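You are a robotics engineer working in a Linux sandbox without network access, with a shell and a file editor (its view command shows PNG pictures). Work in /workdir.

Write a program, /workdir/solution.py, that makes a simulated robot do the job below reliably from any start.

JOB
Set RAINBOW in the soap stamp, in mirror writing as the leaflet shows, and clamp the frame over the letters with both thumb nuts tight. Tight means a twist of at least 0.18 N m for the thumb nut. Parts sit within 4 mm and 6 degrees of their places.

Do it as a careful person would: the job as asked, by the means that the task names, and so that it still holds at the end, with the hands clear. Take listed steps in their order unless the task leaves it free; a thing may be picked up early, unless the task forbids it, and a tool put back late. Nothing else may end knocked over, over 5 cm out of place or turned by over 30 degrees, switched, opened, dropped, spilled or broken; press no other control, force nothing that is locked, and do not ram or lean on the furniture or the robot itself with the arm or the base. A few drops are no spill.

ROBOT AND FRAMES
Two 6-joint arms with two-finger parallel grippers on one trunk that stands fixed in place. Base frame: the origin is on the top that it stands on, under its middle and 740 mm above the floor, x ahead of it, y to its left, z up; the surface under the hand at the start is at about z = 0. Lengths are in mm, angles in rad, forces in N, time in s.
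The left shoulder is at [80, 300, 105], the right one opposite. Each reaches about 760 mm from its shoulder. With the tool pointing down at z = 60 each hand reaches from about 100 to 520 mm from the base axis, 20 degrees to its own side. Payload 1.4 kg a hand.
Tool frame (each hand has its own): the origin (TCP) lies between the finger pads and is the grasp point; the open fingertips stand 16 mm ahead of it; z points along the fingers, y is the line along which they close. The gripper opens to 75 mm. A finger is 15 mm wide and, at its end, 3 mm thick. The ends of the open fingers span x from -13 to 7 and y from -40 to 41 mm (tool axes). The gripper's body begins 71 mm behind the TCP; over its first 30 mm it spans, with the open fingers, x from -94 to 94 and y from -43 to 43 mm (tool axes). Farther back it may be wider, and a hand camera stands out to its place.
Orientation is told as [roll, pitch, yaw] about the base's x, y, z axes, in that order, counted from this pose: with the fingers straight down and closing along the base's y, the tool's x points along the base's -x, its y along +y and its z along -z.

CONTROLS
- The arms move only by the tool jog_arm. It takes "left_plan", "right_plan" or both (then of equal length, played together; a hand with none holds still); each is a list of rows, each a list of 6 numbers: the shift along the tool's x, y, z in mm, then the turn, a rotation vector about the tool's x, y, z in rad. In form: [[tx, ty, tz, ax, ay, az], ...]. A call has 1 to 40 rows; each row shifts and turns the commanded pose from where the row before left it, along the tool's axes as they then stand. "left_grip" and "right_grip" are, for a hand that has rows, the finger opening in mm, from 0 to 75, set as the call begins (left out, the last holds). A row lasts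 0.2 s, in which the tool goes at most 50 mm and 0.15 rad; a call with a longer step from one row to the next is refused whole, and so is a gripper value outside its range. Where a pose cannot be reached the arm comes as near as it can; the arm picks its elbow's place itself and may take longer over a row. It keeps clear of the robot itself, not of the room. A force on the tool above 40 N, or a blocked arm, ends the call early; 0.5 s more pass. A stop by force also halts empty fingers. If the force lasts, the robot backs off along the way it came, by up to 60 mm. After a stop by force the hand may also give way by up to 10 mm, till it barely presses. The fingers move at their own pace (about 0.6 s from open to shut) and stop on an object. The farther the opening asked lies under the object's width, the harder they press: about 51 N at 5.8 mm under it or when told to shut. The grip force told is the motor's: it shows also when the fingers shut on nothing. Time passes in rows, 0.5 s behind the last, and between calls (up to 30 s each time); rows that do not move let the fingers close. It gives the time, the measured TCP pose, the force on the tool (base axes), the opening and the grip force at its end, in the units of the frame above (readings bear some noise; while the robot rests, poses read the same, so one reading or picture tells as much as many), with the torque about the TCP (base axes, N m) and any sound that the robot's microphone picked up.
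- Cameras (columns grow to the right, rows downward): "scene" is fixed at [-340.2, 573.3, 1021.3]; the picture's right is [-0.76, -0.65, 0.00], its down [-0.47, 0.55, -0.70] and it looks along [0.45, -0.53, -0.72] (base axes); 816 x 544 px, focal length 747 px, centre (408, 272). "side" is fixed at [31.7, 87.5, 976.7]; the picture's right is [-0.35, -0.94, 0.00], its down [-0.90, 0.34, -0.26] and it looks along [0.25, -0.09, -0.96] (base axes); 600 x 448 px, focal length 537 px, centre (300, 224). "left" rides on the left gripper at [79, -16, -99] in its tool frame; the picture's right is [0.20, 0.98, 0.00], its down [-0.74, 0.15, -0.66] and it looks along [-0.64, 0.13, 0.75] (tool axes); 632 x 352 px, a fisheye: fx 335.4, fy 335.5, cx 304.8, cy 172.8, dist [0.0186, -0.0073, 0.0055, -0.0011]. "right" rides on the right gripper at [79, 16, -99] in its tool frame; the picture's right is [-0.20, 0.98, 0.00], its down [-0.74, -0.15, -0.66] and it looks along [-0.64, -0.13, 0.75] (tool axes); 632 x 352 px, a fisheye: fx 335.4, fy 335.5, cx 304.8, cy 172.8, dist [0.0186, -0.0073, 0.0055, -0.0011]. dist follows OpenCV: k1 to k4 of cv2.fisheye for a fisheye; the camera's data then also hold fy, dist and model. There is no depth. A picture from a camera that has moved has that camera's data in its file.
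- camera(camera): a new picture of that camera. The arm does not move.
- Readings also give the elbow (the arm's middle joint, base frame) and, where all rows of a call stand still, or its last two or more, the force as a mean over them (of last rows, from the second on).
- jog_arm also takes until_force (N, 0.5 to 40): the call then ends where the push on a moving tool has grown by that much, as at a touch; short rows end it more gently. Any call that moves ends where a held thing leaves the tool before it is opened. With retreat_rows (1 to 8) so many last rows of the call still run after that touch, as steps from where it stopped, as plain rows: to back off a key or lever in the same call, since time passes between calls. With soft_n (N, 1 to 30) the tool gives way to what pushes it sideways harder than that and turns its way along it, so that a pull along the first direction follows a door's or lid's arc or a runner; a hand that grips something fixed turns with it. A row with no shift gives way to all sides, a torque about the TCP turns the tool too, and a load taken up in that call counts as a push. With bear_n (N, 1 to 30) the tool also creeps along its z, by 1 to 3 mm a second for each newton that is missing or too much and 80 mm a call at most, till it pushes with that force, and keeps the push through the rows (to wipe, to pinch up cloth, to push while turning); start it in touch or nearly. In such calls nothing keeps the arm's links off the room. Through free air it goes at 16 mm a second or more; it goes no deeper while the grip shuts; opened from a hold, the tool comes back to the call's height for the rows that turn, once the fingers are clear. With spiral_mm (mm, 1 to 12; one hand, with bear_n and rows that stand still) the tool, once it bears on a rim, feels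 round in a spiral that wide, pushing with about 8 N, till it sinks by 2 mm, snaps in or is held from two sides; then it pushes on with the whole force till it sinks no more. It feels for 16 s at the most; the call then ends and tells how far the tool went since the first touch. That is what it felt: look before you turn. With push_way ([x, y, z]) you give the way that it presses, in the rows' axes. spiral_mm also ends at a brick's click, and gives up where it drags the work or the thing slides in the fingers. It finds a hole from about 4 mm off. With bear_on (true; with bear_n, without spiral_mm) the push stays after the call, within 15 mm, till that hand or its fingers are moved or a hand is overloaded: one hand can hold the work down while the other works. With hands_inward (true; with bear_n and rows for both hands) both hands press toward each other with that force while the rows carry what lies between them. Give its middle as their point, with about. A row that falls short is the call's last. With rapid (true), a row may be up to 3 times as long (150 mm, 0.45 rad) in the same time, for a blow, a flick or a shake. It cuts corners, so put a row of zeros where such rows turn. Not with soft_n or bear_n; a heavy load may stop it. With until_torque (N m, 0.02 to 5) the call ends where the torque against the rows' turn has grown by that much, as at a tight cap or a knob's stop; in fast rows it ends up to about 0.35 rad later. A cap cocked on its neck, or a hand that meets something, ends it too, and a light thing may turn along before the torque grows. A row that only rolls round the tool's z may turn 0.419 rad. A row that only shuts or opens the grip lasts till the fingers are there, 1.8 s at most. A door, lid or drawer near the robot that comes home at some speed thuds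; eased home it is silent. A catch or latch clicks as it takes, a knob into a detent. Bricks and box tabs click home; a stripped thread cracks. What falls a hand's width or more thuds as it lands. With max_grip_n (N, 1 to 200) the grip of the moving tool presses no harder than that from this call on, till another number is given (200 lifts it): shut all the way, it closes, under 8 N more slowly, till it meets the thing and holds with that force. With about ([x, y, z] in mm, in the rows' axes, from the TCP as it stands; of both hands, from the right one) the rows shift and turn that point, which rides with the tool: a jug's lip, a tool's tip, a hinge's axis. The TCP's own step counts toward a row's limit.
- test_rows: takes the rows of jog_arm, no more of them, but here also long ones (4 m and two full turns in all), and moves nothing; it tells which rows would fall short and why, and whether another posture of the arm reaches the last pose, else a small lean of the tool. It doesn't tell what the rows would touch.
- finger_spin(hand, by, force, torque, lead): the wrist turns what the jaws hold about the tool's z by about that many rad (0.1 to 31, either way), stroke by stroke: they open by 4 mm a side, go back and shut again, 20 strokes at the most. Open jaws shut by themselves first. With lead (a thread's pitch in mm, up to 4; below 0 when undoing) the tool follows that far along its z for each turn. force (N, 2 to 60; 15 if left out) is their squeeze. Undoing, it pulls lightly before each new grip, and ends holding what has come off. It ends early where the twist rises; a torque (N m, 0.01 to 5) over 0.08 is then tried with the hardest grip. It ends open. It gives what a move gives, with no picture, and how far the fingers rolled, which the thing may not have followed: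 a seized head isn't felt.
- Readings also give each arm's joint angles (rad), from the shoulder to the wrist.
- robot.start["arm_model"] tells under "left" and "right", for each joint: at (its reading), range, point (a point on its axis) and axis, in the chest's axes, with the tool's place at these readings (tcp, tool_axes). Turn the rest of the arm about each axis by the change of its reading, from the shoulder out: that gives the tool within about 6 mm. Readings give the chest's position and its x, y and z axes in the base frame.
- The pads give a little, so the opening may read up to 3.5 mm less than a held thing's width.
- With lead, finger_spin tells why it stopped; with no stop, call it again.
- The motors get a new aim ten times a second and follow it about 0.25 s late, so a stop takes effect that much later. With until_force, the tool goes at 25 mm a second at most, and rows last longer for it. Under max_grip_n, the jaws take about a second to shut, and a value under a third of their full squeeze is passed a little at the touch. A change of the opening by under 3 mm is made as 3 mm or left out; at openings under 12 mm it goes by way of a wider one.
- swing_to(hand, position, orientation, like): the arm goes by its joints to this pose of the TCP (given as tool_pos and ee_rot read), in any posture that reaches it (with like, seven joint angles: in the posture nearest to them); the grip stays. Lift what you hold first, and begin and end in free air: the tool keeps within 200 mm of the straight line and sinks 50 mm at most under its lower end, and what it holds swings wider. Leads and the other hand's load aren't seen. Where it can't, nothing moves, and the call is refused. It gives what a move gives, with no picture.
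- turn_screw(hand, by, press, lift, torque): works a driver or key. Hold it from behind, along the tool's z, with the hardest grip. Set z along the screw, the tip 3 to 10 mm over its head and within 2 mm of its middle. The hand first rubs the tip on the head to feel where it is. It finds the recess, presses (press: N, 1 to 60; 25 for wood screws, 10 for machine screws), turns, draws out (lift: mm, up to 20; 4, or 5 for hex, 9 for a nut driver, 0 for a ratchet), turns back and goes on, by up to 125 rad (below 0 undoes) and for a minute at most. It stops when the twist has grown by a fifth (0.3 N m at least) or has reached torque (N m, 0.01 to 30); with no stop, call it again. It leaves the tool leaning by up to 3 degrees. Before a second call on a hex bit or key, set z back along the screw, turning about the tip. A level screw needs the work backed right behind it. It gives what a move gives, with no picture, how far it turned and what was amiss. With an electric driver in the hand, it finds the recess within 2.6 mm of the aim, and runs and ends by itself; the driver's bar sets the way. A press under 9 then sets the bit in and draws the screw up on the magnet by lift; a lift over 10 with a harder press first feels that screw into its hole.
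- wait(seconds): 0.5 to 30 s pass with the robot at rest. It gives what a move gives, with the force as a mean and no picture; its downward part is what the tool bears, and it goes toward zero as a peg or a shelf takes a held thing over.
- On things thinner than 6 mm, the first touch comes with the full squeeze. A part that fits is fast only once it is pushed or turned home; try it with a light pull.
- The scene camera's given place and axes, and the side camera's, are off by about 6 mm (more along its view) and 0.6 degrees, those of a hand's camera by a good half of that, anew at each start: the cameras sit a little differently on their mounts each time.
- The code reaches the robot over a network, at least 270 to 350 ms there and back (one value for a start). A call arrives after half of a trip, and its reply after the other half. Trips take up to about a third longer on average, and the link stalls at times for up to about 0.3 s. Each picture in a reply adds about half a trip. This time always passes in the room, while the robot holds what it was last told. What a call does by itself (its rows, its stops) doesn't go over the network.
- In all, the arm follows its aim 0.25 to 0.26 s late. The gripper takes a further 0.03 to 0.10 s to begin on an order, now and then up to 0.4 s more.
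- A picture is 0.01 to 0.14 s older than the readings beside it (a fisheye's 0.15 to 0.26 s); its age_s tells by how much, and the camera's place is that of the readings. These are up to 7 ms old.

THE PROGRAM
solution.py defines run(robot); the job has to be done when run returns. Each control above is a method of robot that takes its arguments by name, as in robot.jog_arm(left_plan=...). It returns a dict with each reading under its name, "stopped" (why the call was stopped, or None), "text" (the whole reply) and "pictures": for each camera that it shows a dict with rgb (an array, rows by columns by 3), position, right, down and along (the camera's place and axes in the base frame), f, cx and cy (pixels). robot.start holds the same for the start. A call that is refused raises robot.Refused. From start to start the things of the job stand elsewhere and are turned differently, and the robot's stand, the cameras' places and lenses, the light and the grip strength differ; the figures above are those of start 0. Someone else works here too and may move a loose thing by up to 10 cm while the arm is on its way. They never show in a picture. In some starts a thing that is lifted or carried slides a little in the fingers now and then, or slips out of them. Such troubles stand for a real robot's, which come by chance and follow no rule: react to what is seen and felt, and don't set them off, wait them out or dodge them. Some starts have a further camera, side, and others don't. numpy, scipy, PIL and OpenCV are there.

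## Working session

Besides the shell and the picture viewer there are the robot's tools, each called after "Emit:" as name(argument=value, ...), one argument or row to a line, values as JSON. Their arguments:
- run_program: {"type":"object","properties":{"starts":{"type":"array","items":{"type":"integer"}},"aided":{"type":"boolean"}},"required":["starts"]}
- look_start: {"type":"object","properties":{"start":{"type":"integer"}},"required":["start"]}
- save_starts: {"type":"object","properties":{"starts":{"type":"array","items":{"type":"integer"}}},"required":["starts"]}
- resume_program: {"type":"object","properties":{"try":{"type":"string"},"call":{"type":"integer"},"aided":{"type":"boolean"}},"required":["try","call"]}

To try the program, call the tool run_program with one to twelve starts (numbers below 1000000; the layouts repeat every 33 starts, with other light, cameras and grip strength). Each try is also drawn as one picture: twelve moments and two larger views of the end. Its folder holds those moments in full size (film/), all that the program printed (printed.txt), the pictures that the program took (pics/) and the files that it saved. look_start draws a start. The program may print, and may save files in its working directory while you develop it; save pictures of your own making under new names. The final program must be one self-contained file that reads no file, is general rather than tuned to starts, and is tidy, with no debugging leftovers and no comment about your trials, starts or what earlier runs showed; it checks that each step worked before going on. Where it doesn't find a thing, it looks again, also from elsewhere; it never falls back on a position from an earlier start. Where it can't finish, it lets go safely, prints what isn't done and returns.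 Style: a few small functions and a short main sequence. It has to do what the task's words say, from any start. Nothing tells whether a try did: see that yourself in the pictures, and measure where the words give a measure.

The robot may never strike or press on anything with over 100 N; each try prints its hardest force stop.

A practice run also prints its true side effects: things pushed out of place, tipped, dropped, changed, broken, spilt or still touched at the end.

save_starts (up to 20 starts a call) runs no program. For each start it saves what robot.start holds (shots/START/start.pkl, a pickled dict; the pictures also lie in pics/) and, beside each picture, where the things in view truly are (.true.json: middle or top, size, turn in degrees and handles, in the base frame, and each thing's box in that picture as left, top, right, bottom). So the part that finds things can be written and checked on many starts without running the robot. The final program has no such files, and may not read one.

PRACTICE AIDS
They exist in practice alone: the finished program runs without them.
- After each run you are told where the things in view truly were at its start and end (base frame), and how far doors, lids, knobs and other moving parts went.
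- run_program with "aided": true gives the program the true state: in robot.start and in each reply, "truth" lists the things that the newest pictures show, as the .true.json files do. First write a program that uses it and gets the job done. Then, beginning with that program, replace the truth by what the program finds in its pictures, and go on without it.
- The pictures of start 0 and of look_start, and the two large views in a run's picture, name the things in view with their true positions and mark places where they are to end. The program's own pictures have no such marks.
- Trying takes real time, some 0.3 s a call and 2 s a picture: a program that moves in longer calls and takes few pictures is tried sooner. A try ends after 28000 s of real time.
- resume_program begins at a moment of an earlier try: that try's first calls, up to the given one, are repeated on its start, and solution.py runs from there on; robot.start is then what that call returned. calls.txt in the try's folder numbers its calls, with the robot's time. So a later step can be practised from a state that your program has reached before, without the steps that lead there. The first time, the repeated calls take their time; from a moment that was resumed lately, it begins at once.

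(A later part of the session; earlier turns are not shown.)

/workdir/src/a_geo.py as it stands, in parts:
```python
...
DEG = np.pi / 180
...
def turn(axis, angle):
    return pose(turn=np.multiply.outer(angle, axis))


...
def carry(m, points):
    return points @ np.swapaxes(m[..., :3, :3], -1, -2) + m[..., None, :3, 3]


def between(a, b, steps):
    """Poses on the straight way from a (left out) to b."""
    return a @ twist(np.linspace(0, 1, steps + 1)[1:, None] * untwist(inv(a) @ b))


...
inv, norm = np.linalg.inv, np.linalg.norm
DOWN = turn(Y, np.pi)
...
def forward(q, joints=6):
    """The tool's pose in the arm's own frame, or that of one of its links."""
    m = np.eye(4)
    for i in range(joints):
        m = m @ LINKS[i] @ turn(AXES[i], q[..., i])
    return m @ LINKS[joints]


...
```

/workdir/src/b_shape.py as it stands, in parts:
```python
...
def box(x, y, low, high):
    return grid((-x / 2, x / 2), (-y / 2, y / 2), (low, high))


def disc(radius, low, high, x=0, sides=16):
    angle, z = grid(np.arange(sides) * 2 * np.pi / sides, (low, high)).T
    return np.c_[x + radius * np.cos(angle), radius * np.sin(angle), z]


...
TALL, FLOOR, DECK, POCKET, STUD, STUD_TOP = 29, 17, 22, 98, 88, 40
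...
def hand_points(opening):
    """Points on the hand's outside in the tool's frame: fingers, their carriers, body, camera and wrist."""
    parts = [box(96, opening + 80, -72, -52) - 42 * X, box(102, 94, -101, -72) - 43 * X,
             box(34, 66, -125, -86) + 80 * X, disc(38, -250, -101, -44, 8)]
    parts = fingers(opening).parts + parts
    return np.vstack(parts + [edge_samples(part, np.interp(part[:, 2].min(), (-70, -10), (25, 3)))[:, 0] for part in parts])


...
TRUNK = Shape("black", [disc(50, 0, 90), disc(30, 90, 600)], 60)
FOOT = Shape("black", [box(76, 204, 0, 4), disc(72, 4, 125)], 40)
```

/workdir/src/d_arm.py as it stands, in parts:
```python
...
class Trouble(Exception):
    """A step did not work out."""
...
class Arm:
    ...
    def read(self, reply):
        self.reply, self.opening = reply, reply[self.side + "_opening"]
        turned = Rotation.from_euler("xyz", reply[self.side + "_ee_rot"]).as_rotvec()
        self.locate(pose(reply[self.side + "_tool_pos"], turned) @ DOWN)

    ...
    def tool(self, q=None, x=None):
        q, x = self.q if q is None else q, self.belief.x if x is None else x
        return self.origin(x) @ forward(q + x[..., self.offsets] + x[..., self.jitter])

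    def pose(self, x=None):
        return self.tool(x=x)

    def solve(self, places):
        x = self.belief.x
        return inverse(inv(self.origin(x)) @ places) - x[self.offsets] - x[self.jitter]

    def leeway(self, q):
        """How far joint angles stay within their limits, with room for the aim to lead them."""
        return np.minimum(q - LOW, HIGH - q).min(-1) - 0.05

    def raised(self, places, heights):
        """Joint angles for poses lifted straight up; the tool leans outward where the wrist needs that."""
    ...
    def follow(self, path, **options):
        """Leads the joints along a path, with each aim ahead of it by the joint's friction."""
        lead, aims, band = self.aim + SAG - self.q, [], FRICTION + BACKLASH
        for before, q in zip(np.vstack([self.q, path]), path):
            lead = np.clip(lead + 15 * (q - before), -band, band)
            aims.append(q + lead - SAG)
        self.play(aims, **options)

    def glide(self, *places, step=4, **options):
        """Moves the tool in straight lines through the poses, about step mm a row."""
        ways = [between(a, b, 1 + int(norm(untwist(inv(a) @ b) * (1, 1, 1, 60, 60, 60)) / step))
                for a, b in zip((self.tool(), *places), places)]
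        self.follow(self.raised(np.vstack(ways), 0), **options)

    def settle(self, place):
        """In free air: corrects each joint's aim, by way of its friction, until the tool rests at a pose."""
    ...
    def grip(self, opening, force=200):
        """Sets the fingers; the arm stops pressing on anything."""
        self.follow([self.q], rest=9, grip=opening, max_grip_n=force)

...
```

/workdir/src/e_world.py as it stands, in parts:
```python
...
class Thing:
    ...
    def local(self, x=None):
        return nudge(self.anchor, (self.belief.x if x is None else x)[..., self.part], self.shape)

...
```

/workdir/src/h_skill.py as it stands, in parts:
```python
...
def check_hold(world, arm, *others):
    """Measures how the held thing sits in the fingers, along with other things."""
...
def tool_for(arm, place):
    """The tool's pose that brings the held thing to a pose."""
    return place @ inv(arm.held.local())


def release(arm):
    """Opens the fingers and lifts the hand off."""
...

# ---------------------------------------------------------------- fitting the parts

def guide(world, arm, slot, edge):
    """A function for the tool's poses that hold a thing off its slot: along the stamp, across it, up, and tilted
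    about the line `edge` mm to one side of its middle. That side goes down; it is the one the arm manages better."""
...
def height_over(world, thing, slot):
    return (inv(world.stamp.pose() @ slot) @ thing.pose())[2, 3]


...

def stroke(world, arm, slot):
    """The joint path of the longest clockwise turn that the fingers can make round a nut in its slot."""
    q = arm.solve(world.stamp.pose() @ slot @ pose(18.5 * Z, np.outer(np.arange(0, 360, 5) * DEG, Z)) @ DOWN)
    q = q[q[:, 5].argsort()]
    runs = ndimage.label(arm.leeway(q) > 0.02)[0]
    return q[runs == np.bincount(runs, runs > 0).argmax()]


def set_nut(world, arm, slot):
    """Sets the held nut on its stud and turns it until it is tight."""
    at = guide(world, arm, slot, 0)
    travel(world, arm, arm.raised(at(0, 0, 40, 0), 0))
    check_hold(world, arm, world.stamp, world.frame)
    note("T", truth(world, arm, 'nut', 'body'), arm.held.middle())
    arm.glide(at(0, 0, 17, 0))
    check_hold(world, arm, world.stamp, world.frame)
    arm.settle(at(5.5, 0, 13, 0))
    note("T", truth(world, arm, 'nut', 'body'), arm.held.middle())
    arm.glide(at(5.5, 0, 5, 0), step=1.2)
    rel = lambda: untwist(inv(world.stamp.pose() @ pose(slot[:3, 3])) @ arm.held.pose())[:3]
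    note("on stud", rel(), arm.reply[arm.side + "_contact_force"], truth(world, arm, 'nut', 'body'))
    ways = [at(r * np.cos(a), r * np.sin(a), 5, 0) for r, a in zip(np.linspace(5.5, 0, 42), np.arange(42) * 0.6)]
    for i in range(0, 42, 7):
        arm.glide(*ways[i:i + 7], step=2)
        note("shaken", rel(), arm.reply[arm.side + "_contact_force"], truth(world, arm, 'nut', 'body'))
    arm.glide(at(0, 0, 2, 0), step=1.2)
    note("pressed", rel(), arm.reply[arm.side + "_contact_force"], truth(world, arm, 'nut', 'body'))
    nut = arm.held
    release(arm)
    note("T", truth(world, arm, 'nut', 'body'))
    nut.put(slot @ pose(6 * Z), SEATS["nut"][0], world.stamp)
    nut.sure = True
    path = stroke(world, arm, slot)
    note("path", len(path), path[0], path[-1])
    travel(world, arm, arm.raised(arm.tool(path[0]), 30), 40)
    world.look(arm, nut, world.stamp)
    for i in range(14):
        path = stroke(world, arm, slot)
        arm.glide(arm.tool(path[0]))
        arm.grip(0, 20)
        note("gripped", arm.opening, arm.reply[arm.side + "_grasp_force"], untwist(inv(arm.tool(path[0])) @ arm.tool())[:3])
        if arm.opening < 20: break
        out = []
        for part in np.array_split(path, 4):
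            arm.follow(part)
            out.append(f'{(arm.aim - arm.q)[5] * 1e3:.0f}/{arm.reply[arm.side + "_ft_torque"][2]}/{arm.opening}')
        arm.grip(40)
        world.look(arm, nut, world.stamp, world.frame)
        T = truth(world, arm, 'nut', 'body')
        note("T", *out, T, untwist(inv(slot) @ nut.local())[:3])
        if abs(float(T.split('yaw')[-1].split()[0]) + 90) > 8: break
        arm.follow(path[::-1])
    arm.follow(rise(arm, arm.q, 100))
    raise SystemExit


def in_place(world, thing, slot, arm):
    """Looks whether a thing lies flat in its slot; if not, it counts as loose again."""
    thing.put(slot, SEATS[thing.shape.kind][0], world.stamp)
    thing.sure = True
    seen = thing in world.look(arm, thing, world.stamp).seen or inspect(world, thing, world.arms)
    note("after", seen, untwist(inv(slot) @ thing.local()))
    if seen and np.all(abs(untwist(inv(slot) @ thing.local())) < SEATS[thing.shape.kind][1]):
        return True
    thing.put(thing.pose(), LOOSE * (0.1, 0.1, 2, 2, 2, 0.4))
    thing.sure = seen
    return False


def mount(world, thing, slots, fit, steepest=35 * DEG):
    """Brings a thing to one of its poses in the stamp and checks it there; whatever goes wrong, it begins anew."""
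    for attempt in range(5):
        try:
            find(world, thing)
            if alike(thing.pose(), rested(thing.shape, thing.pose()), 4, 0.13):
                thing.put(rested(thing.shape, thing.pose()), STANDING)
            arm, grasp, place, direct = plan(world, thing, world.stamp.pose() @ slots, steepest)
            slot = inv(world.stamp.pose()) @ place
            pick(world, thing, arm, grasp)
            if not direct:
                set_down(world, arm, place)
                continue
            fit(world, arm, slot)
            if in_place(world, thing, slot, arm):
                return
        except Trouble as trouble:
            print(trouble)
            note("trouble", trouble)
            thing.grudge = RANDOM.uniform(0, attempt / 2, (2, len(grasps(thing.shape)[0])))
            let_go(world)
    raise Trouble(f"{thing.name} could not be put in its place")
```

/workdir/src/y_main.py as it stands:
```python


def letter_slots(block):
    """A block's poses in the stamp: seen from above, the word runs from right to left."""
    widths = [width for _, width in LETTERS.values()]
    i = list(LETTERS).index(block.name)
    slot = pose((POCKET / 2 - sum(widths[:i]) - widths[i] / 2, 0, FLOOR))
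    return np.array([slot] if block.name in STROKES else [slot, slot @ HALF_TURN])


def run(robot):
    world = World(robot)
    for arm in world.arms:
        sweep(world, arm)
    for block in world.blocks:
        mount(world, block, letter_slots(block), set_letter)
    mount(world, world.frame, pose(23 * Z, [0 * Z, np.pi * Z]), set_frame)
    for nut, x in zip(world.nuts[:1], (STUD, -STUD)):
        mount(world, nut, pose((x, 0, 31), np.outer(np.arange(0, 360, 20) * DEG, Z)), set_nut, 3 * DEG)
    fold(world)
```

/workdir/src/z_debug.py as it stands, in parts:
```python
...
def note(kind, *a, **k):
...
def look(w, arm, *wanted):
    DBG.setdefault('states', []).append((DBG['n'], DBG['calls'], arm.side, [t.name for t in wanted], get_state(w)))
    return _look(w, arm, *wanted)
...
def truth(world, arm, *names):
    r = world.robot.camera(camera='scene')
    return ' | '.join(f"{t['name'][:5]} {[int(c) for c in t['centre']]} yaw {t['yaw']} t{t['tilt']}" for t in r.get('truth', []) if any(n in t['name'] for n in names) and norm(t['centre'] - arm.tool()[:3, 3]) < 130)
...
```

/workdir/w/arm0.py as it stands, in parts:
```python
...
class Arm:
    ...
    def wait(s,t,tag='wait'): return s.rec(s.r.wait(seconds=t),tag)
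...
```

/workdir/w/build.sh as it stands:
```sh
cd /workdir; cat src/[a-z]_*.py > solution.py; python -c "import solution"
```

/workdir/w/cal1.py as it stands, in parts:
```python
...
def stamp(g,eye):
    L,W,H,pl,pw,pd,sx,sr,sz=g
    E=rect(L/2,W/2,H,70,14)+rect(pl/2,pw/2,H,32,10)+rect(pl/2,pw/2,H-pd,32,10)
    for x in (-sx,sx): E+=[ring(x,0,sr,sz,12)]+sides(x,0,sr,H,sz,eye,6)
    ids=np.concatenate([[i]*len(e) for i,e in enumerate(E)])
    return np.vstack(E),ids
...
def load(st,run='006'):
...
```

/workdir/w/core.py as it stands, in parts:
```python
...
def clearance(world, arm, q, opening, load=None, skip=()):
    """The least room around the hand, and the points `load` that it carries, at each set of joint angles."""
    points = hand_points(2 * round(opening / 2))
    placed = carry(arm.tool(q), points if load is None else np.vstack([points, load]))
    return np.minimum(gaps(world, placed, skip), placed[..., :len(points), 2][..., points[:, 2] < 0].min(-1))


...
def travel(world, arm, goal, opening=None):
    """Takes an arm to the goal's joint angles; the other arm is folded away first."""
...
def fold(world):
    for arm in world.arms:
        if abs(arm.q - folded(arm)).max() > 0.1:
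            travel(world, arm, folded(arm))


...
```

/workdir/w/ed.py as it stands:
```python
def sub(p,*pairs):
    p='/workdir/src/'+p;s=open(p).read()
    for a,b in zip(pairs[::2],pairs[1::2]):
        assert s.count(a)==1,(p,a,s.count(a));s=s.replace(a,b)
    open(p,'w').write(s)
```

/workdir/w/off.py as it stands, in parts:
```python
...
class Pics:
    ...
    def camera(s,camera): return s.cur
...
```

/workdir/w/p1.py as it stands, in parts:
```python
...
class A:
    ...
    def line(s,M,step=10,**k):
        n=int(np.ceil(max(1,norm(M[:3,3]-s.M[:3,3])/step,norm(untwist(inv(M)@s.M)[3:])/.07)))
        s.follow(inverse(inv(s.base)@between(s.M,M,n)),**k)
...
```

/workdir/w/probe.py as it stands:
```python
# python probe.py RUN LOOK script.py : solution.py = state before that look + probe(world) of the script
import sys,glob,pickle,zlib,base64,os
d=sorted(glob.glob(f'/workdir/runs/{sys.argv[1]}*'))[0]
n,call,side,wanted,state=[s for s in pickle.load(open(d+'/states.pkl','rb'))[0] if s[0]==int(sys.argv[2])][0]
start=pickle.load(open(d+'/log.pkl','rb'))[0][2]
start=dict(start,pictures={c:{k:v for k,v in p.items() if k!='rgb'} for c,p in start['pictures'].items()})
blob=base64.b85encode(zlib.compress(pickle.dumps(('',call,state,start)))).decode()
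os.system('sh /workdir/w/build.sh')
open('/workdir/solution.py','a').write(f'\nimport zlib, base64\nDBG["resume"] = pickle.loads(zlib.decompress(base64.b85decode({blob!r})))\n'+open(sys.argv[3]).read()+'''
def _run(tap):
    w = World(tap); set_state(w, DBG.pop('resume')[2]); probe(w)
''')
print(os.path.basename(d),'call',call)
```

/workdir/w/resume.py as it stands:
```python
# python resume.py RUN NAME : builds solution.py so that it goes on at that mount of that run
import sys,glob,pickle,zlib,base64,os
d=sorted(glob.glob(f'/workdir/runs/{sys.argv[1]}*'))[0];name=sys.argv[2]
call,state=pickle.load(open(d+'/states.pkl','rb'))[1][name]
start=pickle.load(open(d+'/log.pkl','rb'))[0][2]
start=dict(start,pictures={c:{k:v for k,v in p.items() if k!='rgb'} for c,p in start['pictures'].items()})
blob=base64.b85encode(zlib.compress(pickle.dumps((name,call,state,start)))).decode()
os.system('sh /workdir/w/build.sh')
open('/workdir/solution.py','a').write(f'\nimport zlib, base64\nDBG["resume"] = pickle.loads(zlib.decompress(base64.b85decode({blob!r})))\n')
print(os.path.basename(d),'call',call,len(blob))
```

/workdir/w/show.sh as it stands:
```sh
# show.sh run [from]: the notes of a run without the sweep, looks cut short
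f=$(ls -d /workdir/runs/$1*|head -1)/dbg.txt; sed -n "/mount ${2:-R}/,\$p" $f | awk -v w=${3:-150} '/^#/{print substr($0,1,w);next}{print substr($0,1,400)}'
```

Emit:
resume_program(
  try="023_start0",
  call=456,
  aided=true,
)

```text
start 0: the program ran to its end; ended at 1834 s after 248 calls; force stops 0; side effects: none; picture: runs/026_start0/film.png
truly, at the start (base frame, mm): red letter block middle [395.0, -165.0, 15.0], turned 26.0 degrees; orange letter block middle [330.0, 1.0, 15.0], turned -125.0 degrees; yellow letter block middle [261.0, 106.0, 15.0], turned 154.0 degrees; green letter block middle [150.0, 113.0, 15.0], turned -136.0 degrees; teal letter block middle [381.0, -101.0, 15.0], turned 165.0 degrees; blue letter block middle [76.0, -103.0, 15.0], turned 0.0 degrees; purple letter block middle [217.0, 20.0, 15.0], turned 8.0 degrees; clamp frame middle [292.0, -329.0, 4.0], turned -5.0 degrees; thumb nut middle [306.0, 121.0, 6.0], turned 64.0 degrees; thumb nut middle [146.0, -212.0, 6.0], turned 5.0 degrees; red soap arch middle [298.0, -442.0, 27.0], turned -86.0 degrees; letter rack middle [315.0, -140.0, 6.0], turned -90.0 degrees; stamp leaflet middle [552.0, -106.0, 133.0], turned -93.0 degrees; soap stamp body middle [217.0, -140.0, 20.0], turned -90.0 degrees; green soap arch middle [213.0, -458.0, 17.0], turned -94.0 degrees; yellow soap arch middle [355.0, -600.0, 20.0], turned -93.0 degrees
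truly, at the end (base frame, mm): red letter block middle [216.0, -179.0, 30.0], turned -90.0 degrees; orange letter block middle [216.0, -166.0, 30.0], turned -90.0 degrees; yellow letter block middle [216.0, -154.0, 30.0], turned 90.0 degrees; green letter block middle [216.0, -142.0, 30.0], turned -90.0 degrees; teal letter block middle [216.0, -128.0, 31.0], turned -90.0 degrees; blue letter block middle [216.0, -115.0, 31.0], turned 90.0 degrees; purple letter block middle [216.0, -99.0, 31.0], turned -90.0 degrees; clamp frame middle [217.0, -140.0, 27.0], turned 90.0 degrees; thumb nut middle [306.0, 121.0, 6.0], turned 64.0 degrees; thumb nut middle [216.0, -228.0, 36.0], turned -10.0 degrees; soap stamp body middle [216.0, -140.0, 20.0], turned -90.0 degrees; letter rack middle [315.0, -140.0, 6.0], turned -90.0 degrees; red soap arch middle [298.0, -442.0, 27.0], turned -86.0 degrees; green soap arch middle [213.0, -458.0, 17.0], turned -94.0 degrees; stamp leaflet middle [552.0, -106.0, 133.0], turned -93.0 degrees; rainbow mould middle [240.0, -600.0, 20.0], turned -90.0 degrees
cpu 7
```

```bash
cd /workdir; cut -c1-700 runs/026_start0/dbg.txt | sed 's/:0\./:./g;s/:-0\./:-./g' | head -30
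```

```text
first 10:.10>-110 20:.11>-119 30:.06>-129 40:.10>-139 50:.07>-148 60:.09>-158 70:.09>-168 80:.07>-178 90:.09>173 100:.15>162 110:.14>152 120:.12>143 130:.17>132 140:.16>122 150:.16>113 160:.18>102 170:.20>93 180:.19>83 190:.16>73 200:.22>63 210:.23>53 220:.17>43 230:.21>33 240:.23>23 250:.23>13
open ('13', -90.0)
grip ('21', -90.0) 24.5
again 3:.44>21 6:.50>21 9:.41>21 12:.33>21 15:.27>21 18:.14>21 21:.04>21 24:.24>21 27:.36>21 30:.55>21 40:.57>21 50:.30>21 60:.16>21 70:.76>21 80:.48>21 90:.20>21 100:.38>21 110:.65>21 120:.38>21 130:.05>21 140:.62>21 150:.56>21 160:.28>21 170:.24>21 180:.70>21 190:.43>21 200:.15>21 210:.56>21 220:.60>21 230:.31>21 240:.16>21 250:.72>21
open ('21', -90.0)
grip ('26', -90.0) 24.8
again 3:.40>26 6:.35>26 9:.29>26 12:.22>26 15:.08>26 18:.20>26 21:.34>26 24:.58>26 27:.63>26 30:.64>26 40:.49>26 50:.18>16 60:.34>9 70:.06>9 80:.28>3 90:.25>-6 100:.50>-13 110:.59>-13 120:.33>-13 130:.15>-13 140:.69>-13 150:.46>-13 160:.23>-13 170:.41>-13 180:.63>-13 190:.32>-13 200:.13>-13 210:.63>-13 220:.50>-13 230:.25>-13 240:.25>-13 250:.65>-13
back 248:.38>-13 246:-.07>-13 244:-.01>-13 242:-.12>-13 240:-.19>-13 238:-.26>-13 236:-.36>-12 234:-.51>-12 232:-.62>-11 230:-.68>-11 228:-.72>-11 226:-.65>-11 224:-.62>-10 222:-.53>-10 220:-.51>-10 218:-.44>-10 216:-.46>-10 214:-.36>-10 212:-.35>-10 210:-.27>-10 208:-.24>-10 206:-.15>-10
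open ('-10', -90.0)
```

```bash
cd /workdir/w; cat > p_tq.py <<'EOF'
def probe(world):
    arm = world.arms[0]; slot = pose((STUD, 0, 31))
    def T():
        t = world.robot.camera(camera='scene')['truth']
        n = [x for x in t if 'nut' in x['name'] and x['centre'][1] < 0][0]; b = [x for x in t if 'body' in x['name']][0]
        return f"{n['yaw']:.0f}" + ('' if abs(b['yaw'] + 90) < 2 else f"S{b['yaw']}") + ('' if n['centre'][2] == 36 else f"z{n['centre'][2]}")
    at = lambda a: arm.tool(path[0]) @ turn(Z, a * DEG)
    def go(angles, tag):
        out = []
        for a in angles:
            arm.glide(at(a), rest=3)
            out.append(f"{a}:{arm.reply['right_ft_torque'][2]:.2f}>{T()}")
        note(tag, *out)
    path = stroke(world, arm, slot)
    for s in range(8):
        arm.follow(arm.solve(between(arm.tool(), at(125), 20))); arm.follow(path[:25][::-1]); arm.settle(arm.tool(path[0])); arm.grip(0, 45); note('grip', T(), arm.opening, arm.reply['right_grasp_force'])
        go(range(50, 251, 50), 'turn')
        arm.grip(40)
    world.robot.wait(seconds=20); note('waited', T())
    arm.grip(0, 10); note('soft', T()); arm.grip(0, 200); note('hard', T())
    go(range(246, 190, -3), 'back')
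    arm.grip(40); note('open', T())
    arm.glide(at(125))
    for i in range(2):
        r = world.robot.finger_spin(hand='right', by=12, force=30, torque=0.3, lead=1); note('spin', T(), r['right_ft_torque'])
EOF
python probe.py 023 17 p_tq.py
```

```text
023_start0 call 456
```

Emit:
resume_program(
  try="023_start0",
  call=456,
  aided=true,
)

```text
start 0: the program crashed; ended at 1754 s after 105 calls; force stops 0; side effects: st nut1 is still touched; picture: runs/027_start0/film.png
truly, at the start (base frame, mm): red letter block middle [395.0, -165.0, 15.0], turned 26.0 degrees; orange letter block middle [330.0, 1.0, 15.0], turned -125.0 degrees; yellow letter block middle [261.0, 106.0, 15.0], turned 154.0 degrees; green letter block middle [150.0, 113.0, 15.0], turned -136.0 degrees; teal letter block middle [381.0, -101.0, 15.0], turned 165.0 degrees; blue letter block middle [76.0, -103.0, 15.0], turned 0.0 degrees; purple letter block middle [217.0, 20.0, 15.0], turned 8.0 degrees; clamp frame middle [292.0, -329.0, 4.0], turned -5.0 degrees; thumb nut middle [306.0, 121.0, 6.0], turned 64.0 degrees; thumb nut middle [146.0, -212.0, 6.0], turned 5.0 degrees; red soap arch middle [298.0, -442.0, 27.0], turned -86.0 degrees; letter rack middle [315.0, -140.0, 6.0], turned -90.0 degrees; stamp leaflet middle [552.0, -106.0, 133.0], turned -93.0 degrees; soap stamp body middle [217.0, -140.0, 20.0], turned -90.0 degrees; green soap arch middle [213.0, -458.0, 17.0], turned -94.0 degrees; yellow soap arch middle [355.0, -600.0, 20.0], turned -93.0 degrees
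truly, at the end (base frame, mm): red letter block middle [217.0, -180.0, 30.0], turned -90.0 degrees; orange letter block middle [217.0, -167.0, 30.0], turned -90.0 degrees; yellow letter block middle [217.0, -155.0, 30.0], turned 90.0 degrees; green letter block middle [217.0, -143.0, 30.0], turned -90.0 degrees; teal letter block middle [216.0, -130.0, 31.0], turned -90.0 degrees; blue letter block middle [217.0, -116.0, 31.0], turned 90.0 degrees; purple letter block middle [217.0, -101.0, 31.0], turned -90.0 degrees; clamp frame middle [217.0, -141.0, 27.0], turned 90.0 degrees; thumb nut middle [306.0, 121.0, 6.0], turned 64.0 degrees; thumb nut middle [216.0, -229.0, 36.0], turned -34.0 degrees; soap stamp body middle [216.0, -141.0, 20.0], turned -90.0 degrees; letter rack middle [315.0, -140.0, 6.0], turned -90.0 degrees; red soap arch middle [298.0, -442.0, 27.0], turned -86.0 degrees; green soap arch middle [213.0, -458.0, 17.0], turned -94.0 degrees; stamp leaflet middle [552.0, -106.0, 133.0], turned -93.0 degrees; rainbow mould middle [240.0, -600.0, 20.0], turned -90.0 degrees
cpu 2
Traceback (most recent call last):
  File "solution.py", line 1371, in run
    try: _run(tap)
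         ~~~~^^^^^
  File "solution.py", line 1439, in _run
    w = World(tap); set_state(w, DBG.pop('resume')[2]); probe(w)
                                                        ~~~~~^^^
  File "solution.py", line 1428, in probe
    go(range(50, 251, 50), 'turn')
    ~~^^^^^^^^^^^^^^^^^^^^^^^^^^^^
  File "solution.py", line 1422, in go
    arm.glide(at(a), rest=3)
    ~~~~~~~~~^^^^^^^^^^^^^^^
  File "solution.py", line 615, in glide
    self.follow(self.raised(np.vstack(ways), 0), **options)
    ~~~~~~~~~~~^^^^^^^^^^^^^^^^^^^^^^^^^^^^^^^^^^^^^^^^^^^^
  File "solution.py", line 609, in follow
    self.play(aims, **options)
    ~~~~~~~~~^^^^^^^^^^^^^^^^^
  File "solution.py", line 1406, in play
    try: _play(a, aims, **k)
         ~~~~~^^^^^^^^^^^^^^
  File "solution.py", line 585, in play
    raise Trouble(f"the {self.side} arm was stopped: {reply['stopped'] or 'out of reach'}")
<run_path>.Trouble: the right arm was stopped: stopped in row 5 (right hand): the held thing left the tool; the commanded pose is now the measured one
```

```bash
cd /workdir; cut -c1-500 runs/027_start0/dbg.txt | sed 's/:0\./:./g;s/:-0\./:-./g' | head -40
```

```text
grip -102 24.1 43.2
turn 50:.11>-149 100:.19>162 150:.64>121 200:.35>119 250:.10>118
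grip 119 23.8 44.9
turn 50:.54>116 100:.31>114 150:.28>114 200:.47>112 250:.21>110
grip 111 24.5 43.2
turn 50:.45>110 100:.41>109 150:.04>108 200:.50>107 250:.27>106
grip 107 24.8 44.9
turn 50:.24>106 100:.41>105 150:.16>102 200:.33>101 250:.49>100
grip 101 24.8 44.3
turn 50:.37>89 100:.19>40 150:.45>21 200:.14>21 250:.64>21
grip 27 24.8 43.5
   c561 jog_arm: stopped in row 5 (right hand): the held thing left the tool; the commanded pose is now the measured one | stopped in row 5 (right hand): the held thing left the tool; the commanded pose is now the measured one
```

```bash
cd /workdir/w; cat > t12.py <<'EOF'
import sys,pickle,numpy as np,re
sys.path.insert(0,'/workdir');import solution as S
o=pickle.load(open('/workdir/runs/024_start0/reach.pkl','rb'))
D=[(S.pose(105*S.Z)@P,'body' in t, 'posture of the arm reaches' in t) for P,t in o if 'joint' not in t]
print(len(D),sum(d[1] for d in D),sum(d[1] and d[2] for d in D))
D=[d for d in D if not d[2]]
H=S.hand_points(40);y=np.array([d[1] for d in D]);Pts=np.array([S.carry(d[0],H) for d in D])
best=[]
def plate(hx,hy,h): return np.maximum(np.maximum(abs(Pts[...,0])-hx,abs(Pts[...,1])-hy),Pts[...,2]-h).min(1)
def cyl(r,h): return np.maximum(np.hypot(Pts[...,0],Pts[...,1])-r,Pts[...,2]-h).min(1)
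for hx in (0,38,46,54,62,70,78):
  for hy in (102,110,118,126,134):
    for h in (10,20,30,45,60):
      p=plate(hx,hy,h)<0 if hx else np.zeros(len(y),bool)
      for r in (48,56,64,72,80,88):
        for hh in (70,100,125,150,190):
          pr=p|(cyl(r,hh)<0);best.append(((y&~pr).sum()*2+(~y&pr).sum(),(y&~pr).sum(),(~y&pr).sum(),hx,hy,h,r,hh))
for b in sorted(best)[:6]:print(*b)
import cv2
im=np.full((640,520,3),255,np.uint8);f=lambda p:(int(200+p[0]*1.6),int(380-p[1]*1.6))
cv2.rectangle(im,f((-38,-102)),f((38,102)),(0,0,0));cv2.circle(im,f((0,0)),77,(0,0,0))
for P,b,_ in D:
    c=(0,0,255) if b else (0,160,0);cv2.circle(im,f(P[:2,3]),3,c,-1);cv2.line(im,f(P[:2,3]),f(P[:2,3]+12*P[:2,0]),c)
cv2.imwrite('/tmp/a.png',im)
EOF
OMP_NUM_THREADS=1 python t12.py
```

```text
150 69 10
12 1 10 46 110 60 48 150
12 1 10 46 110 60 48 190
13 0 13 38 110 45 56 150
13 0 13 38 110 45 56 190
13 0 13 38 110 60 56 150
13 0 13 38 110 60 56 190
```

View /tmp/a.png

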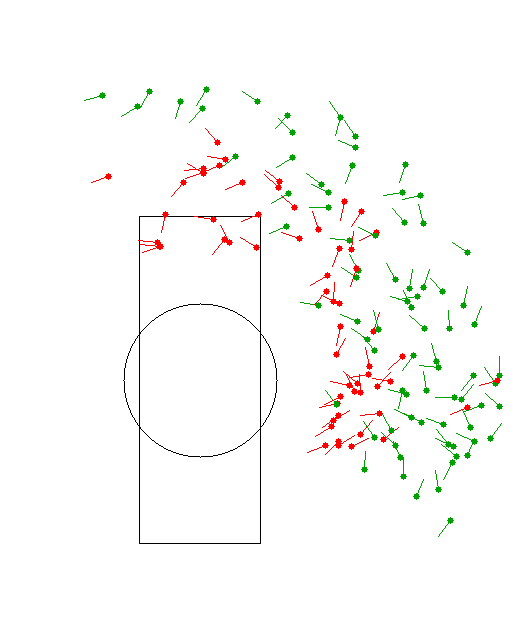

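```bash
cd /workdir/w; cat > t12.py <<'EOF'
import sys,pickle,numpy as np,itertools
sys.path.insert(0,'/workdir');import solution as S
o=pickle.load(open('/workdir/runs/024_start0/reach.pkl','rb'))
D=[(S.pose(105*S.Z)@P,'body' in t) for P,t in o if 'joint' not in t and 'posture of the arm reaches' not in t]
for q in ([1.15,-.44,2.57,.97,.03,-.79],[1.13,-.42,2.56,.97,.03,-.72],[1.2,-.49,2.61,.99,.02,-1.08],[1.24,-.25,2.52,.98,.13,-.63],[1.3,-.05,2.43,1.02,.19,-.49]):
    D.append((S.pose(102*S.Z)@S.forward(np.array(q)),True))
H=S.hand_points(40);y=np.array([d[1] for d in D]);Pts=np.array([S.carry(d[0],H) for d in D])
def plate(hx,hy,h,m=slice(None)): P=Pts[:,m];return np.maximum(np.maximum(abs(P[...,0])-hx,abs(P[...,1])-hy),P[...,2]-h).min(1)<0
def cyl(r,h,m=slice(None)): P=Pts[:,m];return np.maximum(np.hypot(P[...,0],P[...,1])-r,P[...,2]-h).min(1)<0
best=[]
PL={k:plate(*k) for k in itertools.product((38,46,54,62,70),(102,110,118,126,134),(10,20,30,45,60,75,90))}
CY={k:cyl(*k) for k in itertools.product((48,56,64),(125,190))}
CA={k:cyl(*k,H[:,0]>50) for k in itertools.product((0,64,72,80),(125,150,190))}
for a,b,c in itertools.product(PL,CY,CA):
    pr=PL[a]|CY[b]|CA[c];best.append(((y&~pr).sum()*2+(~y&pr).sum(),(y&~pr).sum(),(~y&pr).sum(),pr[-5:].sum(),a,b,c))
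for b in sorted(best)[:5]:print(*b)
print('---')
for b in [b for b in sorted(best) if b[-1][0]==0 and b[3]==5][:5]:print(*b)
EOF
OMP_NUM_THREADS=1 python t12.py
```

```text
13 1 11 5 (46, 126, 60) (48, 190) (0, 125)
13 1 11 5 (46, 126, 60) (48, 190) (0, 150)
13 1 11 5 (46, 126, 60) (48, 190) (0, 190)
13 1 11 5 (54, 110, 45) (48, 190) (0, 125)
13 1 11 5 (54, 110, 45) (48, 190) (0, 150)
---
13 1 11 5 (46, 126, 60) (48, 190) (0, 125)
13 1 11 5 (46, 126, 60) (48, 190) (0, 150)
13 1 11 5 (46, 126, 60) (48, 190) (0, 190)
13 1 11 5 (54, 110, 45) (48, 190) (0, 125)
13 1 11 5 (54, 110, 45) (48, 190) (0, 150)
```

```bash
cd /workdir/w; python - <<'EOF'
from ed import sub
sub('b_shape.py',"[box(76, 204, 0, 4), disc(72, 4, 125)]","[box(108, 224, 0, 48), disc(52, 48, 190)]")
p='/workdir/src/h_skill.py';s=open(p).read()
a=s.index('def stroke');b=s.index('def in_place')
s=s[:a]+'''def set_nut(world, arm, slot):
    """Rests the held nut on its stud, a little off its hole, and circles inward until it drops on."""
    def at(up, radius=0, angle=0):
        return tool_for(arm, world.stamp.pose() @ slot @ pose(up * Z)) @ pose((radius * np.sin(angle), radius * np.cos(angle), 0))

    for radius in (5.5, -6.5, 7.5):
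        travel(world, arm, arm.raised(at(34), 0))
        check_hold(world, arm, world.stamp, world.frame)
        arm.glide(at(11))
        check_hold(world, arm, world.stamp, world.frame)
        arm.settle(at(7, radius))
        arm.glide(at(-3, radius), step=1.2)
        top = height_over(world, arm.held, slot)
        note("on stud", top, truth(world, arm, 'nut', 'body'))
        arm.glide(*[at(top - 4.5, radius * (1 - i / 40), i * 0.6) for i in range(41)], at(top - 7), step=2)
        note("dropped", height_over(world, arm.held, slot), truth(world, arm, 'nut', 'body'))
        if height_over(world, arm.held, slot) < top - 2:
            return release(arm)
    raise Trouble(f"{arm.held.name} does not go onto its stud")


def stroke(world, arm, nut):
    """The joint path of the longest clockwise turn that a hand's fingers can make round a nut on its stud."""
    stud = pose((np.sign(nut.local()[0, 3]) * STUD, 0, STUD_TOP + 10), np.outer(np.arange(0, 360, 5) * DEG, Z))
    q = arm.solve(world.stamp.pose() @ stud @ DOWN)
    q = q[q[:, 5].argsort()]
    runs = ndimage.label((arm.leeway(q) > 0.02) & (clearance(world, arm, q, 40, skip=[nut, world.frame]) > 1))[0]
    return q[(runs > 0) & (runs == np.bincount(runs, runs > 0).argmax())]


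def turn_once(world, arm, nut):
    """One stroke on a nut. Tells how far it turned before it withstood the twist, or None if it did not."""
    path = stroke(world, arm, nut)
    if arm.adrift or norm((arm.tool() - arm.tool(path[0]))[:3, 3]) > 8:
        travel(world, arm, arm.raised(arm.tool(path[0]), 35), 40)
        world.look(arm, world.stamp, world.frame)
        path = stroke(world, arm, nut)
        arm.glide(arm.tool(path[0]))
    else:
        arm.follow(path[path[:, 5] < arm.q[5]][::-1])
    arm.settle(arm.tool(path[0]))
    arm.grip(0, 42)
    if abs(arm.opening - 24.5) > 2:
        arm.grip(40)
        raise Trouble(f"{nut.name} is not on its stud")
    note("grip", arm.opening, truth(world, arm, 'nut'))
    try:
        arm.follow(path, until_torque=TWIST)
    except Trouble as trouble:
        note("stop", trouble, arm.reply[arm.side + "_ft_torque"])
    turned, stopped = arm.q[5] - path[0, 5], arm.adrift
    arm.grip(40)
    note("turned", round(turned, 2), stopped, truth(world, arm, 'nut', 'body'))
    return turned, stopped


def tighten(world, nut):
    arm = max(world.arms, key=lambda arm: len(stroke(world, arm, nut)))
    total = 0
    for _ in range(30):
        turned, stopped = turn_once(world, arm, nut)
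        total += turned
        if stopped and turned < 0.6:
            break
    return total


'''+s[b:]
s=s.replace("# ---------------------------------------------------------------- fitting the parts\n","# ---------------------------------------------------------------- fitting the parts\n\nTWIST = 0.3\n")
open(p,'w').write(s)
sub('y_main.py',"zip(world.nuts[:1], (STUD, -STUD))","zip(world.nuts, (STUD, -STUD))","pose((x, 0, 31), np","pose((x, 0, 37), np",
"    fold(world)\n","    for nut in world.nuts * 3:\n        note('tighten', nut.name, tighten(world, nut))\n    fold(world)\n")
sub('h_skill.py',"for attempt in range(5):","for attempt in range(8):")
EOF
python resume.py 019 "nut 1"
```

```text
019_start0 call 284 228468
```

Emit:
resume_program(
  try="019_start0",
  call=284,
  aided=true,
)

```text
start 0: the program crashed; ended at 1960 s after 315 calls; force stops 0; side effects: none; picture: runs/028_start0/film.png
truly, at the start (base frame, mm): red letter block middle [395.0, -165.0, 15.0], turned 26.0 degrees; orange letter block middle [330.0, 1.0, 15.0], turned -125.0 degrees; yellow letter block middle [261.0, 106.0, 15.0], turned 154.0 degrees; green letter block middle [150.0, 113.0, 15.0], turned -136.0 degrees; teal letter block middle [381.0, -101.0, 15.0], turned 165.0 degrees; blue letter block middle [76.0, -103.0, 15.0], turned 0.0 degrees; purple letter block middle [217.0, 20.0, 15.0], turned 8.0 degrees; clamp frame middle [292.0, -329.0, 4.0], turned -5.0 degrees; thumb nut middle [306.0, 121.0, 6.0], turned 64.0 degrees; thumb nut middle [146.0, -212.0, 6.0], turned 5.0 degrees; red soap arch middle [298.0, -442.0, 27.0], turned -86.0 degrees; letter rack middle [315.0, -140.0, 6.0], turned -90.0 degrees; stamp leaflet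 middle [552.0, -106.0, 133.0], turned -93.0 degrees; soap stamp body middle [217.0, -140.0, 20.0], turned -90.0 degrees; green soap arch middle [213.0, -458.0, 17.0], turned -94.0 degrees; yellow soap arch middle [355.0, -600.0, 20.0], turned -93.0 degrees
truly, at the end (base frame, mm): red letter block middle [218.0, -180.0, 30.0], turned -90.0 degrees; orange letter block middle [218.0, -167.0, 30.0], turned -90.0 degrees; yellow letter block middle [218.0, -155.0, 30.0], turned 90.0 degrees; green letter block middle [218.0, -143.0, 30.0], turned -90.0 degrees; teal letter block middle [218.0, -129.0, 31.0], turned -90.0 degrees; blue letter block middle [218.0, -116.0, 31.0], turned 90.0 degrees; purple letter block middle [218.0, -100.0, 31.0], turned -90.0 degrees; clamp frame middle [219.0, -141.0, 27.0], turned 90.0 degrees; thumb nut middle [218.0, -52.0, 38.0], turned 166.0 degrees; thumb nut middle [218.0, -228.0, 36.0], turned 80.0 degrees; soap stamp body middle [218.0, -140.0, 20.0], turned -90.0 degrees; letter rack middle [315.0, -140.0, 6.0], turned -90.0 degrees; stamp leaflet middle [552.0, -106.0, 133.0], turned -93.0 degrees; red soap arch middle [298.0, -442.0, 27.0], turned -86.0 degrees; green soap arch middle [213.0, -458.0, 17.0], turned -94.0 degrees
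cpu 19
Traceback (most recent call last):
  File "solution.py", line 1386, in run
    try: _run(tap)
         ~~~~^^^^^
  File "solution.py", line 1324, in run
    note('tighten', nut.name, tighten(world, nut))
                              ~~~~~~~^^^^^^^^^^^^
  File "solution.py", line 1262, in tighten
    turned, stopped = turn_once(world, arm, nut)
                      ~~~~~~~~~^^^^^^^^^^^^^^^^^
  File "solution.py", line 1246, in turn_once
    raise Trouble(f"{nut.name} is not on its stud")
<run_path>.Trouble: nut 2 is not on its stud
```

```bash
cd /workdir; sh w/show.sh 028 "nut 1" 0 | grep -v '^$' | grep -v '^   c' | sed 's/thumb//;s/soap//;s/\.0 / /g;s/the right arm was stopped: //;s/the left arm was stopped: //;s/; the commanded pose is now the measured one//' | cut -c1-170 | head -120
```

```text
==== mount nut 1 at call 284
plan nut 1 right 7 direct cost=2.4 direct=2.4 least=1.6 tool=[[0.0, 0.0, -1.0], [-0.0, -0.0, 18.0]]
grip nut 1 [ 0.6  -0.11 -0.93  0.    0.   -0.  ] [1.1, -2.6, 14.0]
hold nut 1 24.8 [ 0.54  0.04 -1.66  0.01 -0.02  0.  ]
hold nut 1 24.8 [ 0.38  0.11 -1.43  0.02 -0.    0.  ]
on stud 3.7202130709603694  [213, -224, 45] yaw 45 t1 |   [216, -141, 20] yaw -90 t0
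dropped 3.721492005698046  [213, -232, 46] yaw 46 t1 |   [216, -141, 20] yaw -90 t0
hold nut 1 24.8 [ 0.29  0.12 -1.35  0.02 -0.02 -0.  ]
hold nut 1 24.8 [ 0.24  0.1  -1.19  0.02 -0.02  0.  ]
on stud 2.8153479002234647  [219, -235, 45] yaw 46 t1 |   [216, -141, 20] yaw -90 t0
dropped -0.34016030508918504  [216, -228, 43] yaw 42 t0 |   [216, -140, 20] yaw -90 t0
after True [ 0.5   0.66  0.52  0.   -0.    0.  ]
==== mount nut 2 at call 319
plan nut 2 left 2 direct cost=1.7 direct=1.7 least=1.6 tool=[[0.0, 0.0, -1.0], [-0.0, 0.0, 18.0]]
grip nut 2 [ 0.2  -0.44 -2.39  0.    0.    0.  ] [0.9, -2.0, 9.3]
hold nut 2 24.8 [ 1.89 -0.06 -0.74 -0.    0.01 -0.  ]
hold nut 2 24.8 [ 1.75 -0.09 -0.65 -0.    0.01 -0.  ]
on stud 4.864203950720324  [222, -47, 46] yaw 25 t1 |   [216, -140, 20] yaw -90 t0
dropped 1.6655936682119759  [216, -52, 43] yaw 31 t0 |   [216, -140, 20] yaw -90 t0
after True [ 0.28  0.61  0.92 -0.    0.01 -0.  ]
grip 24.1  [217, -228, 43] yaw 42 t0
turned 3.86 False  [216, -227, 42] yaw 153 t0 |   [216, -139, 20] yaw -90 t0
grip 24.1  [216, -227, 42] yaw 152 t0
turned 3.87 False  [216, -227, 41] yaw -99 t0 |   [216, -139, 20] yaw -90 t0
grip 24.1  [216, -227, 41] yaw -99 t0
turned 3.87 False  [216, -228, 41] yaw 9 t0 |   [216, -140, 20] yaw -90 t0
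grip 24.1  [217, -227, 41] yaw 8 t0
turned 3.87 False  [216, -227, 40] yaw 117 t0 |   [216, -139, 20] yaw -90 t0
grip 24.1  [217, -227, 40] yaw 116 t0
turned 3.86 False  [216, -227, 39] yaw -135 t0 |   [216, -139, 20] yaw -90 t0
grip 24.1  [216, -227, 39] yaw -136 t0
turned 3.87 False  [216, -227, 39] yaw -27 t0 |   [216, -139, 20] yaw -90 t0
grip 24.1  [216, -227, 39] yaw -28 t0
turned 3.88 False  [216, -227, 38] yaw 81 t0 |   [216, -139, 20] yaw -90 t0
grip 24.1  [216, -227, 38] yaw 78 t0
turned 3.87 False  [216, -227, 37] yaw -171 t0 |   [216, -139, 20] yaw -90 t0
grip 24.1  [216, -227, 37] yaw -172 t0
turned 3.88 False  [216, -227, 36] yaw -63 t0 |   [216, -139, 20] yaw -90 t0
grip 24.1  [216, -227, 36] yaw -65 t0
turned 3.85 False  [216, -228, 36] yaw 51 t1 |   [217, -140, 20] yaw -90 t0
grip 24.8  [217, -227, 36] yaw 62 t1
stop stopped in row 38 (right hand): the held thing left the tool [0.0, -0.03, -0.03]
turned 2.5 True  [216, -227, 36] yaw 62 t1 |   [217, -139, 20] yaw -90 t0
grip 24.8  [216, -227, 36] yaw 63 t1
stop stopped in row 40 (right hand): the held thing left the tool [0.03, 0.0, -0.05]
turned 2.68 True  [216, -227, 36] yaw 63 t1 |   [217, -139, 20] yaw -90 t0
grip 24.8  [216, -227, 36] yaw 64 t1
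stop stopped in row 9 (right hand): the torque grew by the amount asked [0.1, -0.19, -0.11]
turned 0.33 True  [218, -227, 36] yaw 68 t0 |   [218, -139, 20] yaw -90 t0
tighten nut 1 44.17425528999395
grip 24.5  [218, -51, 43] yaw 32 t0
turned 3.89 False  [218, -51, 42] yaw 157 t0 |   [218, -139, 20] yaw -90 t0
grip 24.8  [218, -51, 42] yaw 157 t0
turned 3.91 False  [218, -51, 41] yaw -83 t0 |   [217, -139, 20] yaw -90 t0
grip 24.8  [217, -51, 41] yaw -83 t0
turned 3.89 False  [217, -51, 41] yaw 40 t0 |   [217, -139, 20] yaw -90 t0
grip 24.5  [218, -51, 41] yaw 36 t0
turned 3.88 False  [217, -51, 40] yaw 158 t0 |   [217, -139, 20] yaw -90 t0
grip 24.8  [218, -51, 40] yaw 158 t0
turned 3.89 False  [218, -51, 39] yaw -82 t0 |   [217, -139, 20] yaw -90 t0
grip 24.5  [218, -51, 39] yaw -82 t0
turned 3.89 False  [218, -51, 39] yaw 45 t0 |   [217, -139, 20] yaw -90 t0
grip 24.5  [218, -51, 39] yaw 44 t0
turned 3.88 False  [218, -51, 38] yaw 165 t0 |   [217, -139, 20] yaw -90 t0
```

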